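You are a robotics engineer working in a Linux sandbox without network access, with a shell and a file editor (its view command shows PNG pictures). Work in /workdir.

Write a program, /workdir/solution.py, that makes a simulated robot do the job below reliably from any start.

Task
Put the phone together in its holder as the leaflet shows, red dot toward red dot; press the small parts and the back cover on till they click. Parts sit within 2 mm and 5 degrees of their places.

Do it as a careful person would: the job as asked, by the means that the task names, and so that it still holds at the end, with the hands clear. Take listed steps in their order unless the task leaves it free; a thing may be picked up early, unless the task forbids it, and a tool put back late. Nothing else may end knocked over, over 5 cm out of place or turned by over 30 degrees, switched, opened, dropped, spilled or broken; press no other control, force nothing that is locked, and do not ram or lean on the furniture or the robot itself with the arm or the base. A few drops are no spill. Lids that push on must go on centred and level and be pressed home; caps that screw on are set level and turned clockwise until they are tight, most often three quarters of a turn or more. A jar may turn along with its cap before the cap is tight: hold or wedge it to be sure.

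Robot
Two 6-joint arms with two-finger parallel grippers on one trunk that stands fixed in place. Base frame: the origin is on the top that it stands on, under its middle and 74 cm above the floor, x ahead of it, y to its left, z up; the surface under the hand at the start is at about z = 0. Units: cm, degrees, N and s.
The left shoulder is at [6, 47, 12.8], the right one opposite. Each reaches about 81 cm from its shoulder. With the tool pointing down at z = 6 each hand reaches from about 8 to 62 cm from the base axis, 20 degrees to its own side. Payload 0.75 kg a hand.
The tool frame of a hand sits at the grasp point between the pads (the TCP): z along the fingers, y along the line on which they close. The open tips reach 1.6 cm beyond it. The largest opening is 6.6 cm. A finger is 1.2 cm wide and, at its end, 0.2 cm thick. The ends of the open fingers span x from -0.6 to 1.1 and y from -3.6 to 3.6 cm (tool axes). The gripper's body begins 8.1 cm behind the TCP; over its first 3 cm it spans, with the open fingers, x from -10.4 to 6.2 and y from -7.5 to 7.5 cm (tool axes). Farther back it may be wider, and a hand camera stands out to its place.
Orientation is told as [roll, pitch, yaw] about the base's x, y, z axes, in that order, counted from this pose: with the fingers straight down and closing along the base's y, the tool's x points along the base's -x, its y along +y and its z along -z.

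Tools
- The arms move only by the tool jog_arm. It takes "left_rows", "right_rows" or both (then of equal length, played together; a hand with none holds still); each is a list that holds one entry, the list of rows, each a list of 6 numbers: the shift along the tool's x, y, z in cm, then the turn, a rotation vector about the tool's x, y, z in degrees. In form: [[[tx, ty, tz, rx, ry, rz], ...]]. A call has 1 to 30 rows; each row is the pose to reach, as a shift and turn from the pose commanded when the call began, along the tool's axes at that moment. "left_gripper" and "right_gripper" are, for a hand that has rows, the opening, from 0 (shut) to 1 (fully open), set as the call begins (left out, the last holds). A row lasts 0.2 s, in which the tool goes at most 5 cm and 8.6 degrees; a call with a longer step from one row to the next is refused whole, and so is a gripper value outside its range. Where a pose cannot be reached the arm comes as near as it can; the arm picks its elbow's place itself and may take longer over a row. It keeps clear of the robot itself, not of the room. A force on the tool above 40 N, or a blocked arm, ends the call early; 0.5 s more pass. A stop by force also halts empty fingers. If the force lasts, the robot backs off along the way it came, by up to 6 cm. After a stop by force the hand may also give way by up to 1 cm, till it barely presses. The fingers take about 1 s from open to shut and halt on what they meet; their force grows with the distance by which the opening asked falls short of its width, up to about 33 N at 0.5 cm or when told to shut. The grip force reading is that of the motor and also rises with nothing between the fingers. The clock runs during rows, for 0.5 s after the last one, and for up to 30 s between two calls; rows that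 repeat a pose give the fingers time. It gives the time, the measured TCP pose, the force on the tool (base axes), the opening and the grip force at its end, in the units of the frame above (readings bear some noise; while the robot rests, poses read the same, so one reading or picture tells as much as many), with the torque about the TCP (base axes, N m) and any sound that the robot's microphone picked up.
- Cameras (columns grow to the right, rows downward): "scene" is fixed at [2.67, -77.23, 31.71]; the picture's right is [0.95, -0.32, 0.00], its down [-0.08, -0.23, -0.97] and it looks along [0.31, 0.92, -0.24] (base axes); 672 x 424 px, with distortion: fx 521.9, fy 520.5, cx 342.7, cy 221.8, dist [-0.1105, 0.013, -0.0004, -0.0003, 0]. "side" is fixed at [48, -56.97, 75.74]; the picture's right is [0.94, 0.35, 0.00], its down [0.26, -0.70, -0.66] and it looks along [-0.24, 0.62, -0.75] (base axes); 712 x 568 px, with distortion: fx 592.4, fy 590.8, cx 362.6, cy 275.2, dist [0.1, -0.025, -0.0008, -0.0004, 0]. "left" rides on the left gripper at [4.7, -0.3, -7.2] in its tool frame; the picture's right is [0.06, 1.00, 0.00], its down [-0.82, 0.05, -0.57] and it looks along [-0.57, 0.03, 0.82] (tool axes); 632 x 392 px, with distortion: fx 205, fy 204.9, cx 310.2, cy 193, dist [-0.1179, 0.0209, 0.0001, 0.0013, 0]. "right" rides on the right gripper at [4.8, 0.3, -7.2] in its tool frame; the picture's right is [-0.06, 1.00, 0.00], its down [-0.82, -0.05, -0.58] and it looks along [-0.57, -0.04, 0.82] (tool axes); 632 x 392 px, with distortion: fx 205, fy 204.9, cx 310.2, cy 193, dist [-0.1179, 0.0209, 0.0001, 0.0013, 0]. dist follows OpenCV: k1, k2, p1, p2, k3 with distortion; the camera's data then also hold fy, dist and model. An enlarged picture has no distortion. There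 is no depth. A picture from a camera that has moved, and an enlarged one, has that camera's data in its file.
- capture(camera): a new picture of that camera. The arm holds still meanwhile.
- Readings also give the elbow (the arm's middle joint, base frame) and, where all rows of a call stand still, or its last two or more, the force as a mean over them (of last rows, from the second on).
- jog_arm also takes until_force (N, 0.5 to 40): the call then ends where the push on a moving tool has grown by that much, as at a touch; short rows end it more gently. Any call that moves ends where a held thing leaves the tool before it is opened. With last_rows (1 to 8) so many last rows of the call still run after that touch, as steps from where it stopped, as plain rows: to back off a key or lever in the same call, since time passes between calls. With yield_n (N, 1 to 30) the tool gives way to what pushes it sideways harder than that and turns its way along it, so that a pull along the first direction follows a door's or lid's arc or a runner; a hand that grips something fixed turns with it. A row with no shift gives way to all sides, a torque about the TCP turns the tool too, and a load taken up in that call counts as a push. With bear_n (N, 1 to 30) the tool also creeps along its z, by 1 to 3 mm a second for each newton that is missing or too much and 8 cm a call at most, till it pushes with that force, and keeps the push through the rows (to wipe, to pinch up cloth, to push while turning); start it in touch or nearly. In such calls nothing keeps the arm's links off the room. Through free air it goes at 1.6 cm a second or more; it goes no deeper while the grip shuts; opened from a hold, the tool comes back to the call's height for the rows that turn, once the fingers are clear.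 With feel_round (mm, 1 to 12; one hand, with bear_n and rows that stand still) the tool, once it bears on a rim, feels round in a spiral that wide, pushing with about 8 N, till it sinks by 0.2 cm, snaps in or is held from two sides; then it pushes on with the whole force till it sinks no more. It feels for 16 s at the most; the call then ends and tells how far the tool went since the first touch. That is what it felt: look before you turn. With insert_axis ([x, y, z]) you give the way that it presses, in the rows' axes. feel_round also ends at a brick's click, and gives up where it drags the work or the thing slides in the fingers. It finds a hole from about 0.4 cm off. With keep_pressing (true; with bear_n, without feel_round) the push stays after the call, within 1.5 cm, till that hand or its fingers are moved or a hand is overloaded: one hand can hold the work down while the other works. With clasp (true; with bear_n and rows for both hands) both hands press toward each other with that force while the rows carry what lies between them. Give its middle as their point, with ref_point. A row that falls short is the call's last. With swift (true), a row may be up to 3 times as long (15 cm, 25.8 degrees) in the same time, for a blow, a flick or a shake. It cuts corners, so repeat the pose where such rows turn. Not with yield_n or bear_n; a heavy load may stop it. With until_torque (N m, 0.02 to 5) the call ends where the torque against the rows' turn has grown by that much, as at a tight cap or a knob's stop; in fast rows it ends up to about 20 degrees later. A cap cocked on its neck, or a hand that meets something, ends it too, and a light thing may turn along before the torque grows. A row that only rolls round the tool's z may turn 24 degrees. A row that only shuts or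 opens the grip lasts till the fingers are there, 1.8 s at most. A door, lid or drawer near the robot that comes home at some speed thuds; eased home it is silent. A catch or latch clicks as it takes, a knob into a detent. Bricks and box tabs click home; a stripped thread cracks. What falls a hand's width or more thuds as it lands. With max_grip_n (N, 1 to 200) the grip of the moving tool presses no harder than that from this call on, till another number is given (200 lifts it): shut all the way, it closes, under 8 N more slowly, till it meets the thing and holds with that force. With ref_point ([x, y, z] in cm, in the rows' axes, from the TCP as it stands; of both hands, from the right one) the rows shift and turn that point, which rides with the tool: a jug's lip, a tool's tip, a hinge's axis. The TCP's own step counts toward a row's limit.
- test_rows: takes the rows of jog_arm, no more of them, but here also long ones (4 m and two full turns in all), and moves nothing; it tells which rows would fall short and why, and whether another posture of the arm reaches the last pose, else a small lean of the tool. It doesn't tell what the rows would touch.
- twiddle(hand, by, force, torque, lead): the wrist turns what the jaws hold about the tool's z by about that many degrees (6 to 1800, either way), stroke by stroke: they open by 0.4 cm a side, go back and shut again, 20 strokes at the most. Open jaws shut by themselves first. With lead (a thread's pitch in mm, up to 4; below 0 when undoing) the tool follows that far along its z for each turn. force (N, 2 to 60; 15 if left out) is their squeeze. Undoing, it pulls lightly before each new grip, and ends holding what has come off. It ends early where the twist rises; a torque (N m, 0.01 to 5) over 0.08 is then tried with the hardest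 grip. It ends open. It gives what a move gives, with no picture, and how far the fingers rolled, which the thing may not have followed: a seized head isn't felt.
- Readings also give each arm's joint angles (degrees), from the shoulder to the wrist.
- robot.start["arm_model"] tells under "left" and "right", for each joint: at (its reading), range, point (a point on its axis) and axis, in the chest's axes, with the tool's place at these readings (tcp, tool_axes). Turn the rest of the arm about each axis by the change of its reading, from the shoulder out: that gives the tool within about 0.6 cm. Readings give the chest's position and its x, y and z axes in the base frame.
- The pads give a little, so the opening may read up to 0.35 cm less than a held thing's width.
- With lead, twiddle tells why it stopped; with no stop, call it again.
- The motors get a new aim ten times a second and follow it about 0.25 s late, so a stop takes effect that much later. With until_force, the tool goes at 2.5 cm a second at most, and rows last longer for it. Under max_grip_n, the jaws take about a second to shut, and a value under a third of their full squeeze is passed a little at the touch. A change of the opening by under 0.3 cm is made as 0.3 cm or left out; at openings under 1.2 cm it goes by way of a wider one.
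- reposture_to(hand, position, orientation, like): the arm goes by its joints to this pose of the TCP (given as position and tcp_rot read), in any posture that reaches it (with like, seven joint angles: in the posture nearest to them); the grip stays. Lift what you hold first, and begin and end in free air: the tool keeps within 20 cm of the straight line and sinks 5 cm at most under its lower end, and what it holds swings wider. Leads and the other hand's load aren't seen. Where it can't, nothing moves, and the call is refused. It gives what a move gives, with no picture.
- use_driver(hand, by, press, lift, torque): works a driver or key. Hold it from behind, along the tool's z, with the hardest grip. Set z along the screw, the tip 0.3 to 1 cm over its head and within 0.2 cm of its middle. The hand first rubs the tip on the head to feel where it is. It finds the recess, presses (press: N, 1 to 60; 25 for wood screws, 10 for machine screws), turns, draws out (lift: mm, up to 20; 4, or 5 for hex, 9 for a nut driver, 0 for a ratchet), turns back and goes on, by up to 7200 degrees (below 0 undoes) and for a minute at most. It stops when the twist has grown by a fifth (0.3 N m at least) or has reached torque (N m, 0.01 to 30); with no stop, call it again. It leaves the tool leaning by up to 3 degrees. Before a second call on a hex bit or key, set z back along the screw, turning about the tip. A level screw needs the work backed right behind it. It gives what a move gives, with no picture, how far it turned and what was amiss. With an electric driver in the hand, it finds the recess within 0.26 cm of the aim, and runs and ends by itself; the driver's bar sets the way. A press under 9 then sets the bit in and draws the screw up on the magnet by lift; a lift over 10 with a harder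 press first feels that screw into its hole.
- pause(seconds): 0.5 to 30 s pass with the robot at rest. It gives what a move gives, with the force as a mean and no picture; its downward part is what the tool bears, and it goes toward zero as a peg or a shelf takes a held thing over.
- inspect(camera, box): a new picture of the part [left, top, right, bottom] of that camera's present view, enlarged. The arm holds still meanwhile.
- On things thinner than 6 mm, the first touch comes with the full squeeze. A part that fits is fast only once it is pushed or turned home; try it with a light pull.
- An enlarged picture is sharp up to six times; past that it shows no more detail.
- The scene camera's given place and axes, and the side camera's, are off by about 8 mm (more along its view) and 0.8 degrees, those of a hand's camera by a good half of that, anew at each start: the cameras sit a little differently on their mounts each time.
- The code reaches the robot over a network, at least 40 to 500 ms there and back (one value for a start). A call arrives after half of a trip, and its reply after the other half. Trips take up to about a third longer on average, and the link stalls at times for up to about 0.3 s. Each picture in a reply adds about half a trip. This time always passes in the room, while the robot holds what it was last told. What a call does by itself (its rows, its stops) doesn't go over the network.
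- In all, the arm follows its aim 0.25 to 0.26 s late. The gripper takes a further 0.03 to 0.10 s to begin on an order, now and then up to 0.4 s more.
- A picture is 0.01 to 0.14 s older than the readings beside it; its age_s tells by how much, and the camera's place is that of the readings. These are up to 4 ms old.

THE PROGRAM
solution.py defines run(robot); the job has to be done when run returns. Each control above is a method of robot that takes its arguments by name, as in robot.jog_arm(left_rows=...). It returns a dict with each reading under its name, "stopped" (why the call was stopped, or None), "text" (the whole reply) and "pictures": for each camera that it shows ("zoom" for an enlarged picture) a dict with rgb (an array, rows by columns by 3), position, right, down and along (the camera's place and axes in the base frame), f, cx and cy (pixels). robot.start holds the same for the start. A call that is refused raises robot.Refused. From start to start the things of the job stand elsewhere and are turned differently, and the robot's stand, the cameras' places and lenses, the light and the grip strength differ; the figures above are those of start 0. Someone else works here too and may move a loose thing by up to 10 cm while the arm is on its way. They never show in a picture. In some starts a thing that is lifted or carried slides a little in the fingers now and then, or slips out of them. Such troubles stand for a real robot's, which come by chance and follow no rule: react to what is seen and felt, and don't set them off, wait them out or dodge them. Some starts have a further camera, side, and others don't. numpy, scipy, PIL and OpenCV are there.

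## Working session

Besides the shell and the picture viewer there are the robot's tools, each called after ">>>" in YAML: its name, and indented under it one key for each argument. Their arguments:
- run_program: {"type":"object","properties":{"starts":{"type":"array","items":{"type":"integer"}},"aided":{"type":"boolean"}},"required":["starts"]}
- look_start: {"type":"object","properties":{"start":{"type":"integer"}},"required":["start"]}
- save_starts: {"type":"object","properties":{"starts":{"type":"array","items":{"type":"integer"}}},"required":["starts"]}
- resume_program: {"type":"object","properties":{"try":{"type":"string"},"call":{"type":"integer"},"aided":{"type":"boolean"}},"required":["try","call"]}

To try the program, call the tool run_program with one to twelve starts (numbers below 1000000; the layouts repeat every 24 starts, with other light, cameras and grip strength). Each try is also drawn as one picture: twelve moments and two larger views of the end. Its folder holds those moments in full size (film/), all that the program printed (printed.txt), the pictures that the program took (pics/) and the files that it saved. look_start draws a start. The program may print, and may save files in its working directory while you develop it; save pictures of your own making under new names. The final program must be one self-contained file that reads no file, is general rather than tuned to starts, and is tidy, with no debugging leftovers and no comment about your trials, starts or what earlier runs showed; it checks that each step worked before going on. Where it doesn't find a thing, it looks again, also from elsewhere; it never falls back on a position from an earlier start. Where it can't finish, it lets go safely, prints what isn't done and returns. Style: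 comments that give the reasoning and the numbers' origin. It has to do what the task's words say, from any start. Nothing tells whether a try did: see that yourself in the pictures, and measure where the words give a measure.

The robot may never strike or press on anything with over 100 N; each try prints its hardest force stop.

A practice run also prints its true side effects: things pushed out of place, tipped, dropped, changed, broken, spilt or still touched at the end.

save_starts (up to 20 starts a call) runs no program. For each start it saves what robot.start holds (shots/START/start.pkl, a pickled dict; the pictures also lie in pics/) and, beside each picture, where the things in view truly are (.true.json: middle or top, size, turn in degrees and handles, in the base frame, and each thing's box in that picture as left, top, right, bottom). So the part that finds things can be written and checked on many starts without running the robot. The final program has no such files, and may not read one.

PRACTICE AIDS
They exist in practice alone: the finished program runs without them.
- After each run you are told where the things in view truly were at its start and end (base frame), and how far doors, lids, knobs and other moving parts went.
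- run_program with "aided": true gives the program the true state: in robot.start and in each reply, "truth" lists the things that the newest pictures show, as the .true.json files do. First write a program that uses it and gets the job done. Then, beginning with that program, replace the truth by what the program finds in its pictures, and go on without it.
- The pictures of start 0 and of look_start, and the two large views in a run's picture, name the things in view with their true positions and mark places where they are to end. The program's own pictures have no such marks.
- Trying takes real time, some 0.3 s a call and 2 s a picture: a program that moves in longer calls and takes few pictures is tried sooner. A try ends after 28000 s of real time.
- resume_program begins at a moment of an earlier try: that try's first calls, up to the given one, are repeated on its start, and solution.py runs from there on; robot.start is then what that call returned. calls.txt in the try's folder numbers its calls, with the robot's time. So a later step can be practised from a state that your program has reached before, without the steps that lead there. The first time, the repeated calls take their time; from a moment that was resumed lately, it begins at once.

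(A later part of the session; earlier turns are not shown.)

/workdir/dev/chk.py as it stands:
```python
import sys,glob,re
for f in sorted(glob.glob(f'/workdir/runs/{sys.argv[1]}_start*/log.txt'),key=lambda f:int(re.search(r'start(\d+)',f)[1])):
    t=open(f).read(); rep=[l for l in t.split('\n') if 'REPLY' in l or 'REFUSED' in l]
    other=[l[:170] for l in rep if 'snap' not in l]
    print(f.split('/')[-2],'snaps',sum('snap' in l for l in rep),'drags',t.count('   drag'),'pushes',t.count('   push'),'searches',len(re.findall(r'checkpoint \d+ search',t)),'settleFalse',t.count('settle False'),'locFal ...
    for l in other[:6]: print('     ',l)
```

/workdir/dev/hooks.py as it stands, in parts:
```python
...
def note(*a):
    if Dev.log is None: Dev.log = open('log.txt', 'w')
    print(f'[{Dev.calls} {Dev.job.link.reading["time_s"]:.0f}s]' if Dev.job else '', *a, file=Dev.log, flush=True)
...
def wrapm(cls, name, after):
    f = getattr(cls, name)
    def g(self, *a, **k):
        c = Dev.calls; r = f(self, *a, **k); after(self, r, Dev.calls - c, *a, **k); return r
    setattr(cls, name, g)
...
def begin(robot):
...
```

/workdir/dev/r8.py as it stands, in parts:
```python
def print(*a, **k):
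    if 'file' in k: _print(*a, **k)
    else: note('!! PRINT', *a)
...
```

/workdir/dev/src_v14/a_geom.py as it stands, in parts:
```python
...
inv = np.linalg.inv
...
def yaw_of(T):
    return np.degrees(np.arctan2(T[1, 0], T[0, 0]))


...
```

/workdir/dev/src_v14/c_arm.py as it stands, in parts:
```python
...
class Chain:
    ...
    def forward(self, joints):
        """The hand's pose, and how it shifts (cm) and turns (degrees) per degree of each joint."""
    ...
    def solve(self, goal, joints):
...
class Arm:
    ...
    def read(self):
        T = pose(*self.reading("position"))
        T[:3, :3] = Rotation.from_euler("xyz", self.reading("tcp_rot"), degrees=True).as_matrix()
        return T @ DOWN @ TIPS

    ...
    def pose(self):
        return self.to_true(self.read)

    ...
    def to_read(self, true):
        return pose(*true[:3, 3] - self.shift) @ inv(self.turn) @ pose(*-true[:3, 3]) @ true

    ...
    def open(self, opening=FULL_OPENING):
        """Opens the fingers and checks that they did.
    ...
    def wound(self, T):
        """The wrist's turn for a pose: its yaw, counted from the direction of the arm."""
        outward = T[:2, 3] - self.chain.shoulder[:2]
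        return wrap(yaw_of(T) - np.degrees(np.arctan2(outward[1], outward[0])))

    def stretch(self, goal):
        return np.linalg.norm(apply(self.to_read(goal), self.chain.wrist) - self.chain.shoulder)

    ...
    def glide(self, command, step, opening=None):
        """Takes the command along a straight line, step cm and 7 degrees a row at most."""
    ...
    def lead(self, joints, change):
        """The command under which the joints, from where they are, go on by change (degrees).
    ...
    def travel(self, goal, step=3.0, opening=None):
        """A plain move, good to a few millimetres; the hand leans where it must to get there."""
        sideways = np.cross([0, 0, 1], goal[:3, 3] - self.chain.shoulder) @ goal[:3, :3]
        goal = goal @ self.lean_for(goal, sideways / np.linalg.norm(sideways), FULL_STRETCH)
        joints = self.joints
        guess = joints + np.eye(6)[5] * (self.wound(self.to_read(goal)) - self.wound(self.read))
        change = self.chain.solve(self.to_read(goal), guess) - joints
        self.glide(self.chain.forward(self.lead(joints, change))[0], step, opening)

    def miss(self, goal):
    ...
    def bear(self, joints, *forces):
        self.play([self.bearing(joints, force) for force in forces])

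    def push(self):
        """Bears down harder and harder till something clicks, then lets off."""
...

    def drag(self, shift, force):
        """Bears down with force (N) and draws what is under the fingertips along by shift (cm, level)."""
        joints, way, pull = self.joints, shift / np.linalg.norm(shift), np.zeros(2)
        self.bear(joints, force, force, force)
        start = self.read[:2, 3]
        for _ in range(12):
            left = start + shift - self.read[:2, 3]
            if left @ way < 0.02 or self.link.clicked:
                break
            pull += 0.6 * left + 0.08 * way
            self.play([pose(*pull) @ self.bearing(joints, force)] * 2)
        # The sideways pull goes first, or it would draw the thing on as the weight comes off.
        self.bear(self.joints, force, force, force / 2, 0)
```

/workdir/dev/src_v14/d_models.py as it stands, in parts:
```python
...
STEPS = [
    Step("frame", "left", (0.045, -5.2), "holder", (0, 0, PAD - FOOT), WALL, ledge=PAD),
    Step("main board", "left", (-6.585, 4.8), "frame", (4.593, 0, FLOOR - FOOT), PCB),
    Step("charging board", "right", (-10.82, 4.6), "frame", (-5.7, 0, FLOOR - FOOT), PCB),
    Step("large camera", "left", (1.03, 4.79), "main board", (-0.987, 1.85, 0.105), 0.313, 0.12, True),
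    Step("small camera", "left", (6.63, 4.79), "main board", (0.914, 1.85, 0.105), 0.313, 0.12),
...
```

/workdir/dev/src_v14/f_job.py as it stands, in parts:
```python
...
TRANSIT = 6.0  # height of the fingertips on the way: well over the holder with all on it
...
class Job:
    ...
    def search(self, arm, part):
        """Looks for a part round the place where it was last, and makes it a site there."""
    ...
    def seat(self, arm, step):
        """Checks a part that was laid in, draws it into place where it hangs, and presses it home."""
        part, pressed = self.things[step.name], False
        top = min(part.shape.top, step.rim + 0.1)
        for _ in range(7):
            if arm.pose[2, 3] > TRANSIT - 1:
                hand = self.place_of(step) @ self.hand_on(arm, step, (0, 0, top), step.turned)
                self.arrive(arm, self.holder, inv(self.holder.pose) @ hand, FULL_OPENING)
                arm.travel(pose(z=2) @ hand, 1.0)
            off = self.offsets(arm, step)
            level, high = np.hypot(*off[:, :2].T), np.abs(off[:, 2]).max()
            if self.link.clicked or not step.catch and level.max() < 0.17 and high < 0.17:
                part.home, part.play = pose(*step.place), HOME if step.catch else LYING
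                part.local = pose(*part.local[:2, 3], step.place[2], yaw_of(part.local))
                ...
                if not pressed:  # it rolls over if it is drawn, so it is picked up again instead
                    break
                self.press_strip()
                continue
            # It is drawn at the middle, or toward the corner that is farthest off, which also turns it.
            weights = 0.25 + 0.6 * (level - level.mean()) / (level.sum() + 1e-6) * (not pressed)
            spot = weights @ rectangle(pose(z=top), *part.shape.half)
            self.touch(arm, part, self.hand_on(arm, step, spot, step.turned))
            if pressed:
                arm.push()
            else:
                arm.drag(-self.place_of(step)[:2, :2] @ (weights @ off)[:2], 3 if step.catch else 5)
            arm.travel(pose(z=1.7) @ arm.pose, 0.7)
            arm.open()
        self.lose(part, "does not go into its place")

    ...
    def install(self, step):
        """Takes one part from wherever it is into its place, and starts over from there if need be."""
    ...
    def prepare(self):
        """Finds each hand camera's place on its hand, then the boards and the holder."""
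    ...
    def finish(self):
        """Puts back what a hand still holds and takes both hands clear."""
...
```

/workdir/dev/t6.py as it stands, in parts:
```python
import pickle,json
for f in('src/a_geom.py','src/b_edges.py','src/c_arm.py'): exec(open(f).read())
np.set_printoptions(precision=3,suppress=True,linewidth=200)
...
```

>>> resume_program:
  try: "123_start118"
  call: 343

```text
start 118: the program ran to its end; ended at 1923 s after 910 calls; force stops 0; side effects: none; picture: runs/125_start118/film.png
truly, at the start (base frame, cm): phone frame middle [28.8, 31.9, 1.8], turned -88.0 degrees; main board middle [38.5, 38.9, 1.5], turned -88.0 degrees; charging board middle [25.9, -8.0, 1.6], turned -78.0 degrees; phone battery middle [20.0, -29.1, 1.6], turned -78.0 degrees; large camera middle [38.9, 31.4, 1.6], turned -88.0 degrees; small camera middle [39.1, 25.8, 1.6], turned -88.0 degrees; loudspeaker middle [24.7, -13.7, 1.6], turned -78.0 degrees; vibration motor middle [29.4, -12.7, 1.6], turned -78.0 degrees; board shield middle [31.6, -23.1, 1.4], turned -78.0 degrees; connector strip middle [26.9, -24.1, 1.3], turned -78.0 degrees; back cover middle [17.1, -15.6, 1.5], turned -78.0 degrees; blue parts board middle [23.7, -19.5, 0.7], turned -78.0 degrees; blue parts board middle [34.0, 32.1, 0.7], turned -88.0 degrees; leaflet middle [60.2, -4.1, 13.3], turned -90.0 degrees
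truly, at the end (base frame, cm): phone frame middle [28.9, 8.5, 2.4], turned -90.0 degrees; main board middle [28.9, 3.8, 2.4], turned -90.0 degrees; charging board middle [28.8, 14.1, 2.4], turned -90.0 degrees; phone battery middle [19.9, -29.1, 1.6], turned -78.0 degrees; large camera middle [30.7, 4.8, 2.6], turned -89.0 degrees; small camera middle [30.7, 2.9, 2.6], turned -86.0 degrees; loudspeaker middle [27.4, 14.0, 2.5], turned -94.0 degrees; vibration motor middle [30.4, 14.0, 2.5], turned -93.0 degrees; board shield middle [27.3, 4.2, 2.5], turned -92.0 degrees; connector strip middle [26.8, -24.1, 1.3], turned -78.0 degrees; back cover middle [17.0, -15.6, 1.5], turned -78.0 degrees; blue parts board middle [34.0, 32.1, 0.7], turned -88.0 degrees; blue parts board middle [23.6, -19.5, 0.7], turned -78.0 degrees; leaflet middle [60.2, -4.1, 13.3], turned -90.0 degrees
02 
small camera    lean  0 op 0.00 F 3.0 dz -0.23 turn   5.0 hand   4.8 part   2.1 (  2.1) xy -0.04 -0.03 
small camera    lean  0 op 0.00 F 3.0 dz -0.23 turn   5.0 hand   4.9 part   1.1 (  3.2) xy -0.04 -0.02 
small camera    lean  0 op 0.72 F 3.0 dz -0.27 turn  -3.2 hand  -2.9 part  -1.8 (  1.4) xy -0.04 -0.03 
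small camera    lean  0 op 0.65 F 3.0 dz -0.23 turn   5.0 hand   4.6 part   3.2 (  4.6) xy -0.04 -0.03 
small camera    lean  0 op 0.66 F 1.5 dz -0.10 turn  -4.6 hand  -4.3 part  -0.1 (  4.5) xy -0.03 -0.03 
small camera    lean  0 op 0.73 F 1.5 dz -0.20 turn  -4.5 hand  -4.3 part  -0.0 (  4.5) xy  0.02  0.00 
shield          lean  0 op 0.00 F 3.0 dz -0.22 turn   5.0 hand  -4.8 part  -2.3 ( -2.2) xy -0.02 -0.04 
shield          lean  0 op 0.00 F 3.0 dz -0.19 turn   5.0 hand  -4.6 part  -0.2 ( -2.4) xy  0.00 -0.04 
shield          lean  0 op 1.80 F 3.0 dz -0.22 turn   5.0 hand  -4.7 part  -0.0 ( -2.4) xy  0.05 -0.03 
shield          lean  0 op 1.80 F 3.0 dz -0.17 turn   5.0 hand  -4.6 part   0.3 ( -2.1) xy  0.05 -0.01 
shield          lean  0 op 1.80 F 1.5 dz -0.08 turn   5.0 hand  -4.3 part  -0.8 ( -2.9) xy  0.00 -0.02 
shield          lean  0 op 1.78 F 1.5 dz -0.11 turn   2.9 hand  -2.4 part   1.4 ( -1.5) xy  0.05 -0.01 
vibration motor lean 28 op 0.00 F 3.0 dz -0.17 turn   5.0 hand  -4.9 part  -3.8 ( -3.3) xy  0.04 -0.02 
vibration motor lean 28 op 0.00 F 3.0 dz -0.15 turn   3.3 hand  -3.1 part  -1.4 ( -4.7) xy  0.05 -0.02 
vibration motor lean 28 op 0.52 F 3.0 dz -0.10 turn   4.7 hand  -5.2 part  -1.0 ( -5.7) xy  0.05 -0.02 
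vibration motor lean 28 op 0.33 F 3.0 dz -0.08 turn   5.7 hand  -5.9 part  -0.5 ( -6.2) xy  0.05 -0.01 
vibration motor lean 28 op 0.37 F 1.5 dz -0.18 turn   6.2 hand  -6.6 part   0.3 ( -5.9) xy  0.05 -0.02 
vibration motor lean 28 op 0.40 F 1.5 dz -0.13 turn   5.9 hand  -6.2 part   0.7 ( -5.2) xy  0.03 -0.00 
loudspeaker     lean 24 op 0.00 F 3.0 dz -0.09 turn   5.0 hand  -4.8 part  -3.8 ( -3.4) xy  0.04 -0.03 
loudspeaker     lean 24 op 0.00 F 3.0 dz -0.21 turn   3.4 hand  -3.1 part  -0.1 ( -3.6) xy  0.05 -0.02 
loudspeaker     lean 24 op 0.70 F 3.0 dz -0.21 turn   3.6 hand  -3.5 part  -0.6 ( -4.2) xy  0.05 -0.03 
loudspeaker     lean 24 op 0.92 F 3.0 dz -0.24 turn   4.2 hand  -4.2 part  -0.0 ( -4.2) xy  0.04 -0.03 
loudspeaker     lean 24 op 0.71 F 1.5 dz -0.15 turn   4.2 hand  -3.9 part   0.2 ( -4.0) xy  0.05 -0.03 
loudspeaker     lean 24 op 0.81 F 1.5 dz -0.21 turn   4.0 hand  -3.9 part  -0.3 ( -4.3) xy  0.05 -0.03
```

```bash
cd /workdir/dev; python3 - <<'E'
p='src/c_arm.py'; s=open(p).read()
s=s.replace('''        joints = self.joints
        guess = joints + np.eye(6)[5] * (self.wound(self.to_read(goal)) - self.wound(self.read))
        change = self.chain.solve(self.to_read(goal), guess) - joints
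''','''        guess = self.rolled(self.joints, self.wound(self.to_read(goal)) - self.wound(self.read))
        change = self.chain.solve(self.to_read(goal), guess) - self.joints
''').replace('''        self.glide(self.chain.forward(self.lead(joints, change))[0], step, opening)
''','''        self.glide(self.chain.forward(self.lead(self.joints, change))[0], step, opening)
''').replace('''    def stretch(self, goal):
''','''    def rolled(self, joints, yaw):
        """The joints with the hand turned on by yaw; the two arms' last joints count opposite ways."""
        return joints + np.eye(6)[5] * self.sign * yaw

    def stretch(self, goal):
''').replace('''    def drag(self, shift, force):
''','''    def swivel(self, yaw, force):
        """Bears down with force (N) and turns the fingertips on what is under them by yaw (degrees)."""
        joints = self.joints
        self.bear(joints, force, force, force)
        self.bear(self.rolled(joints, yaw), force, force, force, force / 2, 0)

    def drag(self, shift, force):
''')
open(p,'w').write(s)
p='src/f_job.py'; s=open(p).read()
s=s.replace('''        for _ in range(7):
            if arm.pose[2, 3] > TRANSIT - 1:''','''        for touches in range(8):
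            if arm.pose[2, 3] > TRANSIT - 1:''').replace('''            if pressed:
                arm.push()
''','''            yaw = yaw_of(inv(part.home) @ part.local)
            if pressed and abs(yaw) > 2.5 and touches < 4:
                # A socket lets a small part lie askew by up to 5 degrees, and the catch would keep it
                # so. It follows about two thirds of the fingertips' turn.
                arm.swivel(-1.5 * yaw, 3)
                pressed = False
            elif pressed:
                arm.push()
''').replace('''        """Checks a part that was laid in, draws it into place where it hangs, and presses it home."""''','''        """Checks a part that was laid in, draws or turns it into place if need be, and presses it home."""''')
open(p,'w').write(s)
E
diff -r src src_v14 | grep -c '^[<>]'; cat > r4.py <<'E'
_place=Job.place; _place_of=Job.place_of
def place(self,arm,step):
    # lets the small parts go turned on purpose
    if step.catch and self.things[step.name].shape.half.max()<2:
        a=RNG.choice([-1,1])*RNG.uniform(3,5)*(1 if step.name!='shield' else .6)
        Job.place_of=lambda j,s:_place_of(j,s)@pose(yaw=a)
    try: _place(self,arm,step)
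    finally: Job.place_of=_place_of
Job.place=place
wrapm(Arm,'swivel',lambda arm,r,n,*a:note('   swivel',a))
def run(robot):
    global RNG
    job=begin(robot); RNG=np.random.default_rng(int(robot.start['right_position'][0]*100))
    try:
        job.prepare(); job.done=0
        for step in STEPS[:8]: job.install(step); job.done+=1
    except Trouble as t: print('GAVE UP',t)
    job.finish()
E
python3 mk3.py r4.py
```

```text
29
```

>>> run_program:
  starts: [115,118,122,125,130,138]

```text
start 115: the program ran to its end; ended at 1371 s after 747 calls; force stops 0; side effects: none; picture: runs/126_start115/film.png
truly, at the start (base frame, cm): phone frame middle [17.1, 25.2, 1.8], turned -129.0 degrees; main board middle [29.1, 24.0, 1.5], turned -129.0 degrees; charging board middle [30.2, -18.9, 1.6], turned -71.0 degrees; phone battery middle [26.7, -40.5, 1.6], turned -71.0 degrees; large camera middle [24.3, 18.1, 1.6], turned -129.0 degrees; small camera middle [20.7, 13.8, 1.6], turned -129.0 degrees; loudspeaker middle [29.7, -24.8, 1.6], turned -71.0 degrees; vibration motor middle [34.2, -23.3, 1.6], turned -71.0 degrees; board shield middle [37.6, -33.3, 1.4], turned -71.0 degrees; connector strip middle [33.0, -34.8, 1.3], turned -71.0 degrees; back cover middle [22.3, -27.5, 1.5], turned -71.0 degrees; blue parts board middle [21.2, 21.9, 0.7], turned -129.0 degrees; blue parts board middle [29.3, -30.6, 0.7], turned -71.0 degrees; leaflet middle [58.0, -6.9, 13.3], turned -80.0 degrees
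truly, at the end (base frame, cm): phone frame middle [28.9, -1.5, 2.4], turned -90.0 degrees; main board middle [28.8, -6.1, 2.4], turned -89.0 degrees; charging board middle [28.8, 4.1, 2.4], turned -90.0 degrees; phone battery middle [26.7, -40.5, 1.6], turned -71.0 degrees; large camera middle [30.7, -5.1, 2.6], turned -89.0 degrees; small camera middle [30.7, -7.0, 2.6], turned -90.0 degrees; loudspeaker middle [27.4, 4.0, 2.5], turned -89.0 degrees; vibration motor middle [30.4, 4.0, 2.5], turned -93.0 degrees; board shield middle [27.2, -5.8, 2.5], turned -88.0 degrees; connector strip middle [33.0, -34.8, 1.3], turned -71.0 degrees; back cover middle [22.3, -27.5, 1.5], turned -71.0 degrees; blue parts board middle [29.3, -30.6, 0.7], turned -71.0 degrees; blue parts board middle [21.1, 22.0, 0.7], turned -129.0 degrees; leaflet middle [58.0, -6.9, 13.3], turned -80.0 degrees

start 118: the program ran to its end; ended at 1091 s after 849 calls; force stops 0; side effects: none; picture: runs/126_start118/film.png
truly, at the start (base frame, cm): phone frame middle [28.8, 31.9, 1.8], turned -88.0 degrees; main board middle [38.5, 38.9, 1.5], turned -88.0 degrees; charging board middle [25.9, -8.0, 1.6], turned -78.0 degrees; phone battery middle [20.0, -29.1, 1.6], turned -78.0 degrees; large camera middle [38.9, 31.4, 1.6], turned -88.0 degrees; small camera middle [39.1, 25.8, 1.6], turned -88.0 degrees; loudspeaker middle [24.7, -13.7, 1.6], turned -78.0 degrees; vibration motor middle [29.4, -12.7, 1.6], turned -78.0 degrees; board shield middle [31.6, -23.1, 1.4], turned -78.0 degrees; connector strip middle [26.9, -24.1, 1.3], turned -78.0 degrees; back cover middle [17.1, -15.6, 1.5], turned -78.0 degrees; blue parts board middle [23.7, -19.5, 0.7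], turned -78.0 degrees; blue parts board middle [34.0, 32.1, 0.7], turned -88.0 degrees; leaflet middle [60.2, -4.1, 13.3], turned -90.0 degrees
truly, at the end (base frame, cm): phone frame middle [28.9, 8.5, 2.4], turned -90.0 degrees; main board middle [28.8, 3.9, 2.4], turned -90.0 degrees; charging board middle [28.8, 14.1, 2.4], turned -90.0 degrees; phone battery middle [19.9, -29.1, 1.6], turned -78.0 degrees; large camera middle [30.7, 4.9, 2.6], turned -89.0 degrees; small camera middle [30.7, 3.0, 2.6], turned -91.0 degrees; loudspeaker middle [27.4, 14.0, 2.5], turned -90.0 degrees; vibration motor middle [30.4, 14.0, 2.5], turned -89.0 degrees; board shield middle [27.2, 4.2, 2.5], turned -91.0 degrees; connector strip middle [26.8, -24.1, 1.3], turned -78.0 degrees; back cover middle [17.0, -15.6, 1.5], turned -78.0 degrees; blue parts board middle [34.0, 32.1, 0.7], turned -88.0 degrees; blue parts board middle [23.6, -19.5, 0.7], turned -78.0 degrees; leaflet middle [60.2, -4.1, 13.3], turned -90.0 degrees

start 122: the program ran to its end; ended at 1022 s after 796 calls; force stops 0; side effects: none; picture: runs/126_start122/film.png
truly, at the start (base frame, cm): phone frame middle [26.2, 28.5, 1.8], turned -114.0 degrees; main board middle [38.0, 30.5, 1.5], turned -114.0 degrees; charging board middle [33.2, -15.9, 1.6], turned -115.0 degrees; phone battery middle [15.8, -29.3, 1.6], turned -115.0 degrees; large camera middle [35.0, 23.6, 1.6], turned -114.0 degrees; small camera middle [32.7, 18.5, 1.6], turned -114.0 degrees; loudspeaker middle [28.8, -19.8, 1.6], turned -115.0 degrees; vibration motor middle [33.2, -21.8, 1.6], turned -115.0 degrees; board shield middle [28.7, -31.5, 1.4], turned -115.0 degrees; connector strip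 middle [24.4, -29.5, 1.3], turned -115.0 degrees; back cover middle [21.6, -16.8, 1.5], turned -115.0 degrees; blue parts board middle [24.5, -23.8, 0.7], turned -115.0 degrees; leaflet middle [58.3, 12.5, 13.3], turned -95.0 degrees; blue parts board middle [31.0, 26.4, 0.7], turned -114.0 degrees
truly, at the end (base frame, cm): phone frame middle [28.9, 3.5, 2.4], turned -90.0 degrees; main board middle [28.9, -1.1, 2.4], turned -89.0 degrees; charging board middle [28.8, 9.1, 2.4], turned -90.0 degrees; phone battery middle [15.8, -29.3, 1.6], turned -115.0 degrees; large camera middle [30.8, -0.1, 2.6], turned -89.0 degrees; small camera middle [30.8, -2.0, 2.6], turned -90.0 degrees; loudspeaker middle [27.4, 9.1, 2.5], turned -91.0 degrees; vibration motor middle [30.4, 9.1, 2.5], turned -91.0 degrees; board shield middle [27.3, -0.8, 2.5], turned -87.0 degrees; connector strip middle [24.3, -29.4, 1.3], turned -115.0 degrees; back cover middle [21.6, -16.7, 1.5], turned -115.0 degrees; blue parts board middle [31.0, 26.4, 0.7], turned -114.0 degrees; blue parts board middle [24.5, -23.8, 0.7], turned -115.0 degrees; leaflet middle [58.3, 12.5, 13.3], turned -95.0 degrees

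start 125: the program ran to its end; ended at 1233 s after 832 calls; force stops 0; side effects: none; picture: runs/126_start125/film.png
truly, at the start (base frame, cm): phone frame middle [22.7, 25.7, 1.8], turned -90.0 degrees; main board middle [32.6, 32.3, 1.5], turned -90.0 degrees; charging board middle [24.7, -13.7, 1.6], turned -108.0 degrees; phone battery middle [8.9, -28.9, 1.6], turned -108.0 degrees; large camera middle [32.7, 24.7, 1.6], turned -90.0 degrees; small camera middle [32.7, 19.1, 1.6], turned -90.0 degrees; loudspeaker middle [20.7, -18.0, 1.6], turned -108.0 degrees; vibration motor middle [25.3, -19.5, 1.6], turned -108.0 degrees; board shield middle [22.0, -29.6, 1.4], turned -108.0 degrees; connector strip middle [17.4, -28.1, 1.3], turned -108.0 degrees; back cover middle [13.3, -15.8, 1.5], turned -108.0 degrees; leaflet middle [52.9, -9.7, 13.3], turned -83.0 degrees; blue parts board middle [16.9, -22.5, 0.7], turned -108.0 degrees; blue parts board middle [27.9, 25.7, 0.7], turned -90.0 degrees
truly, at the end (base frame, cm): phone frame middle [23.9, 3.5, 2.4], turned -90.0 degrees; main board middle [23.8, -1.1, 2.4], turned -90.0 degrees; charging board middle [23.8, 9.2, 2.4], turned -90.0 degrees; phone battery middle [8.9, -28.9, 1.6], turned -108.0 degrees; large camera middle [25.7, -0.1, 2.6], turned -89.0 degrees; small camera middle [25.7, -2.0, 2.6], turned -92.0 degrees; loudspeaker middle [22.4, 9.1, 2.5], turned -93.0 degrees; vibration motor middle [25.4, 9.1, 2.5], turned -92.0 degrees; board shield middle [22.2, -0.8, 2.5], turned -91.0 degrees; connector strip middle [17.4, -28.1, 1.3], turned -108.0 degrees; back cover middle [13.3, -15.8, 1.5], turned -108.0 degrees; blue parts board middle [27.9, 25.7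, 0.7], turned -90.0 degrees; blue parts board middle [16.9, -22.5, 0.7], turned -108.0 degrees; leaflet middle [52.9, -9.7, 13.3], turned -83.0 degrees

start 130: the program ran to its end; ended at 1115 s after 784 calls; force stops 0; side effects: none; picture: runs/126_start130/film.png
truly, at the start (base frame, cm): phone frame middle [20.4, 29.7, 1.8], turned -72.0 degrees; main board middle [27.8, 39.1, 1.5], turned -72.0 degrees; charging board middle [22.3, -11.3, 1.6], turned -91.0 degrees; phone battery middle [11.7, -30.5, 1.6], turned -91.0 degrees; large camera middle [30.2, 31.9, 1.6], turned -72.0 degrees; small camera middle [32.0, 26.5, 1.6], turned -72.0 degrees; loudspeaker middle [19.8, -16.6, 1.6], turned -91.0 degrees; vibration motor middle [24.6, -16.7, 1.6], turned -91.0 degrees; board shield middle [24.3, -27.3, 1.4], turned -91.0 degrees; connector strip middle [19.5, -27.2, 1.3], turned -91.0 degrees; back cover middle [12.0, -16.7, 1.5], turned -91.0 degrees; leaflet middle [44.4, -5.1, 13.3], turned -92.0 degrees; blue parts board middle [17.4, -22.0, 0.7], turned -91.0 degrees; blue parts board middle [25.3, 31.3, 0.7], turned -72.0 degrees
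truly, at the end (base frame, cm): phone frame middle [23.9, 3.5, 2.4], turned -90.0 degrees; main board middle [23.8, -1.2, 2.4], turned -90.0 degrees; charging board middle [23.8, 9.1, 2.4], turned -90.0 degrees; phone battery middle [11.6, -30.5, 1.6], turned -91.0 degrees; large camera middle [25.7, -0.2, 2.6], turned -92.0 degrees; small camera middle [25.7, -2.1, 2.6], turned -92.0 degrees; loudspeaker middle [22.4, 9.0, 2.5], turned -92.0 degrees; vibration motor middle [25.4, 9.0, 2.5], turned -90.0 degrees; board shield middle [22.2, -0.8, 2.5], turned -90.0 degrees; connector strip middle [19.5, -27.2, 1.3], turned -91.0 degrees; back cover middle [11.9, -16.7, 1.5], turned -91.0 degrees; blue parts board middle [25.3, 31.3, 0.7], turned -72.0 degrees; blue parts board middle [17.4, -22.0, 0.7], turned -91.0 degrees; leaflet middle [44.4, -5.1, 13.3], turned -92.0 degrees

start 138: the program ran to its end; ended at 971 s after 729 calls; force stops 0; side effects: none; picture: runs/126_start138/film.png
truly, at the start (base frame, cm): phone frame middle [24.0, 37.6, 1.8], turned -124.0 degrees; main board middle [36.0, 37.5, 1.5], turned -124.0 degrees; charging board middle [31.4, -8.2, 1.6], turned -108.0 degrees; phone battery middle [15.7, -23.5, 1.6], turned -108.0 degrees; large camera middle [31.7, 31.2, 1.6], turned -124.0 degrees; small camera middle [28.6, 26.6, 1.6], turned -124.0 degrees; loudspeaker middle [27.5, -12.6, 1.6], turned -108.0 degrees; vibration motor middle [32.0, -14.1, 1.6], turned -108.0 degrees; board shield middle [28.7, -24.2, 1.4], turned -108.0 degrees; connector strip middle [24.2, -22.7, 1.3], turned -108.0 degrees; back cover middle [20.0, -10.4, 1.5], turned -108.0 degrees; leaflet middle [56.1, 9.9, 13.3],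 turned -88.0 degrees; blue parts board middle [23.7, -17.1, 0.7], turned -108.0 degrees; blue parts board middle [28.3, 34.7, 0.7], turned -124.0 degrees
truly, at the end (base frame, cm): phone frame middle [28.9, 8.5, 2.4], turned -90.0 degrees; main board middle [28.8, 3.8, 2.4], turned -90.0 degrees; charging board middle [28.8, 14.1, 2.4], turned -90.0 degrees; phone battery middle [15.7, -23.5, 1.6], turned -108.0 degrees; large camera middle [30.7, 4.8, 2.6], turned -91.0 degrees; small camera middle [30.7, 2.9, 2.6], turned -88.0 degrees; loudspeaker middle [27.4, 14.0, 2.5], turned -90.0 degrees; vibration motor middle [30.4, 14.0, 2.5], turned -93.0 degrees; board shield middle [27.2, 4.2, 2.5], turned -91.0 degrees; connector strip middle [24.2, -22.7, 1.3], turned -108.0 degrees; back cover middle [20.0, -10.4, 1.5], turned -108.0 degrees; blue parts board middle [28.3, 34.8, 0.7], turned -124.0 degrees; blue parts board middle [23.7, -17.0, 0.7], turned -108.0 degrees; leaflet middle [56.1, 9.9, 13.3], turned -88.0 degrees
```

```bash
cd /workdir/dev; python3 - <<'E'
import glob,re
for f in sorted(glob.glob('/workdir/runs/126_start*/log.txt')):
    out=[]
    for l in open(f):
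        m=re.search(r'checkpoint \d+ seat (.*) cpu',l)
        if m: out.append('| '+m[1][:5])
        m=re.search(r'OFFSETS (.*) share (\S+) off \[(.*?)\]',l)
        if m: out.append('%.1f'%float(m[3].split()[5]))
        for k in ('push','drag','swivel'):
            if '   '+k in l: out.append(k[0].upper())
    print(f[-12:-8],' '.join(out[6:]))
E
python3 chk.py 126
```

```text
t115 | large -4.5 S -0.3 P 0.1 | small 4.0 S -0.9 P -0.9 | shiel 2.5 P 1.6 | vibra 4.2 S -2.2 P -2.5 | louds -3.7 S 1.3 P 1.1
t118 | large -3.8 S 1.4 P 1.2 | small 2.8 S -1.0 P -1.0 | shiel -2.0 P -1.4 | vibra -4.4 S 0.6 P 1.3 | louds 2.7 S -0.1 P -0.2
t122 | large 3.5 S 0.0 P 0.1 | small 3.6 S -0.7 P -0.8 | shiel 2.3 P 1.8 | vibra 2.9 S -1.0 P -1.2 | louds 4.0 S -1.9 P -1.6
t125 | large -4.0 S 1.2 P 1.2 | small 3.5 S -1.9 P -1.9 | shiel 2.6 S -0.9 P -0.8 | vibra 3.5 S -1.7 P -1.8 | louds -2.5 P -2.4
t130 | large 4.3 S -1.4 P -1.3 | small -1.9 P -1.8 | shiel 2.5 S -0.1 P -0.2 | vibra 3.5 S 0.2 P 0.6 | louds 4.4 S -2.0 P -1.9
t138 | large 3.3 S -0.7 P -0.6 | small 1.9 P 1.6 | shiel -0.7 P -0.5 | vibra -2.4 P -2.8 | louds -3.7 S 0.5 P 0.1
126_start115 snaps 5 drags 0 pushes 5 searches 0 settleFalse 0 locFalse 4
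126_start118 snaps 5 drags 0 pushes 5 searches 0 settleFalse 0 locFalse 4
126_start122 snaps 5 drags 0 pushes 5 searches 0 settleFalse 0 locFalse 4
126_start125 snaps 5 drags 0 pushes 5 searches 0 settleFalse 0 locFalse 4
126_start130 snaps 5 drags 0 pushes 5 searches 0 settleFalse 0 locFalse 4
126_start138 snaps 5 drags 0 pushes 5 searches 0 settleFalse 0 locFalse 4
```

```bash
cd /workdir/dev; python3 - <<'E'
p='src/f_job.py'; s=open(p).read()
s=s.replace('''so. It follows about two thirds of the fingertips' turn.
                arm.swivel(-1.5 * yaw, 3)''','''so. It follows about four fifths of the fingertips' turn.
                arm.swivel(-yaw / 0.8, 3)''')
open(p,'w').write(s)
E
python3 mk3.py; awk 'length>110' /workdir/solution.py; sed -n '/def seat/,/def put_back/p' /workdir/solution.py
```

```text
    def seat(self, arm, step):
        """Checks a part that was laid in, draws or turns it into place if need be, and presses it home."""
        part, pressed = self.things[step.name], False
        top = min(part.shape.top, step.rim + 0.1)
        for touches in range(8):
            if arm.pose[2, 3] > TRANSIT - 1:
                hand = self.place_of(step) @ self.hand_on(arm, step, (0, 0, top), step.turned)
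                self.arrive(arm, self.holder, inv(self.holder.pose) @ hand, FULL_OPENING)
                arm.travel(pose(z=2) @ hand, 1.0)
            off = self.offsets(arm, step)
            level, high = np.hypot(*off[:, :2].T), np.abs(off[:, 2]).max()
            if self.link.clicked or not step.catch and level.max() < 0.17 and high < 0.17:
                part.home, part.play = pose(*step.place), HOME if step.catch else LYING
                part.local = pose(*part.local[:2, 3], step.place[2], yaw_of(part.local))
                return
            if level.max() > 0.8:
                break
            # The sockets' lead-ins take up about 1 mm. After a press in vain it is centred first.
            pressed = step.catch and (level.mean() < 0.07 or level.max() < 0.2 and not pressed)
            if step.name == "connector strip":
                if not pressed:  # it rolls over if it is drawn, so it is picked up again instead
                    break
                self.press_strip()
                continue
            # It is drawn at the middle, or toward the corner that is farthest off, which also turns it.
            weights = 0.25 + 0.6 * (level - level.mean()) / (level.sum() + 1e-6) * (not pressed)
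            spot = weights @ rectangle(pose(z=top), *part.shape.half)
            self.touch(arm, part, self.hand_on(arm, step, spot, step.turned))
            yaw = yaw_of(inv(part.home) @ part.local)
            if pressed and abs(yaw) > 2.5 and touches < 4:
                # A socket lets a small part lie askew by up to 5 degrees, and the catch would keep it
                # so. It follows about four fifths of the fingertips' turn.
                arm.swivel(-yaw / 0.8, 3)
                pressed = False
            elif pressed:
                arm.push()
            else:
                arm.drag(-self.place_of(step)[:2, :2] @ (weights @ off)[:2], 3 if step.catch else 5)
            arm.travel(pose(z=1.7) @ arm.pose, 0.7)
            arm.open()
        self.lose(part, "does not go into its place")

    def put_back(self, arm, step):
```

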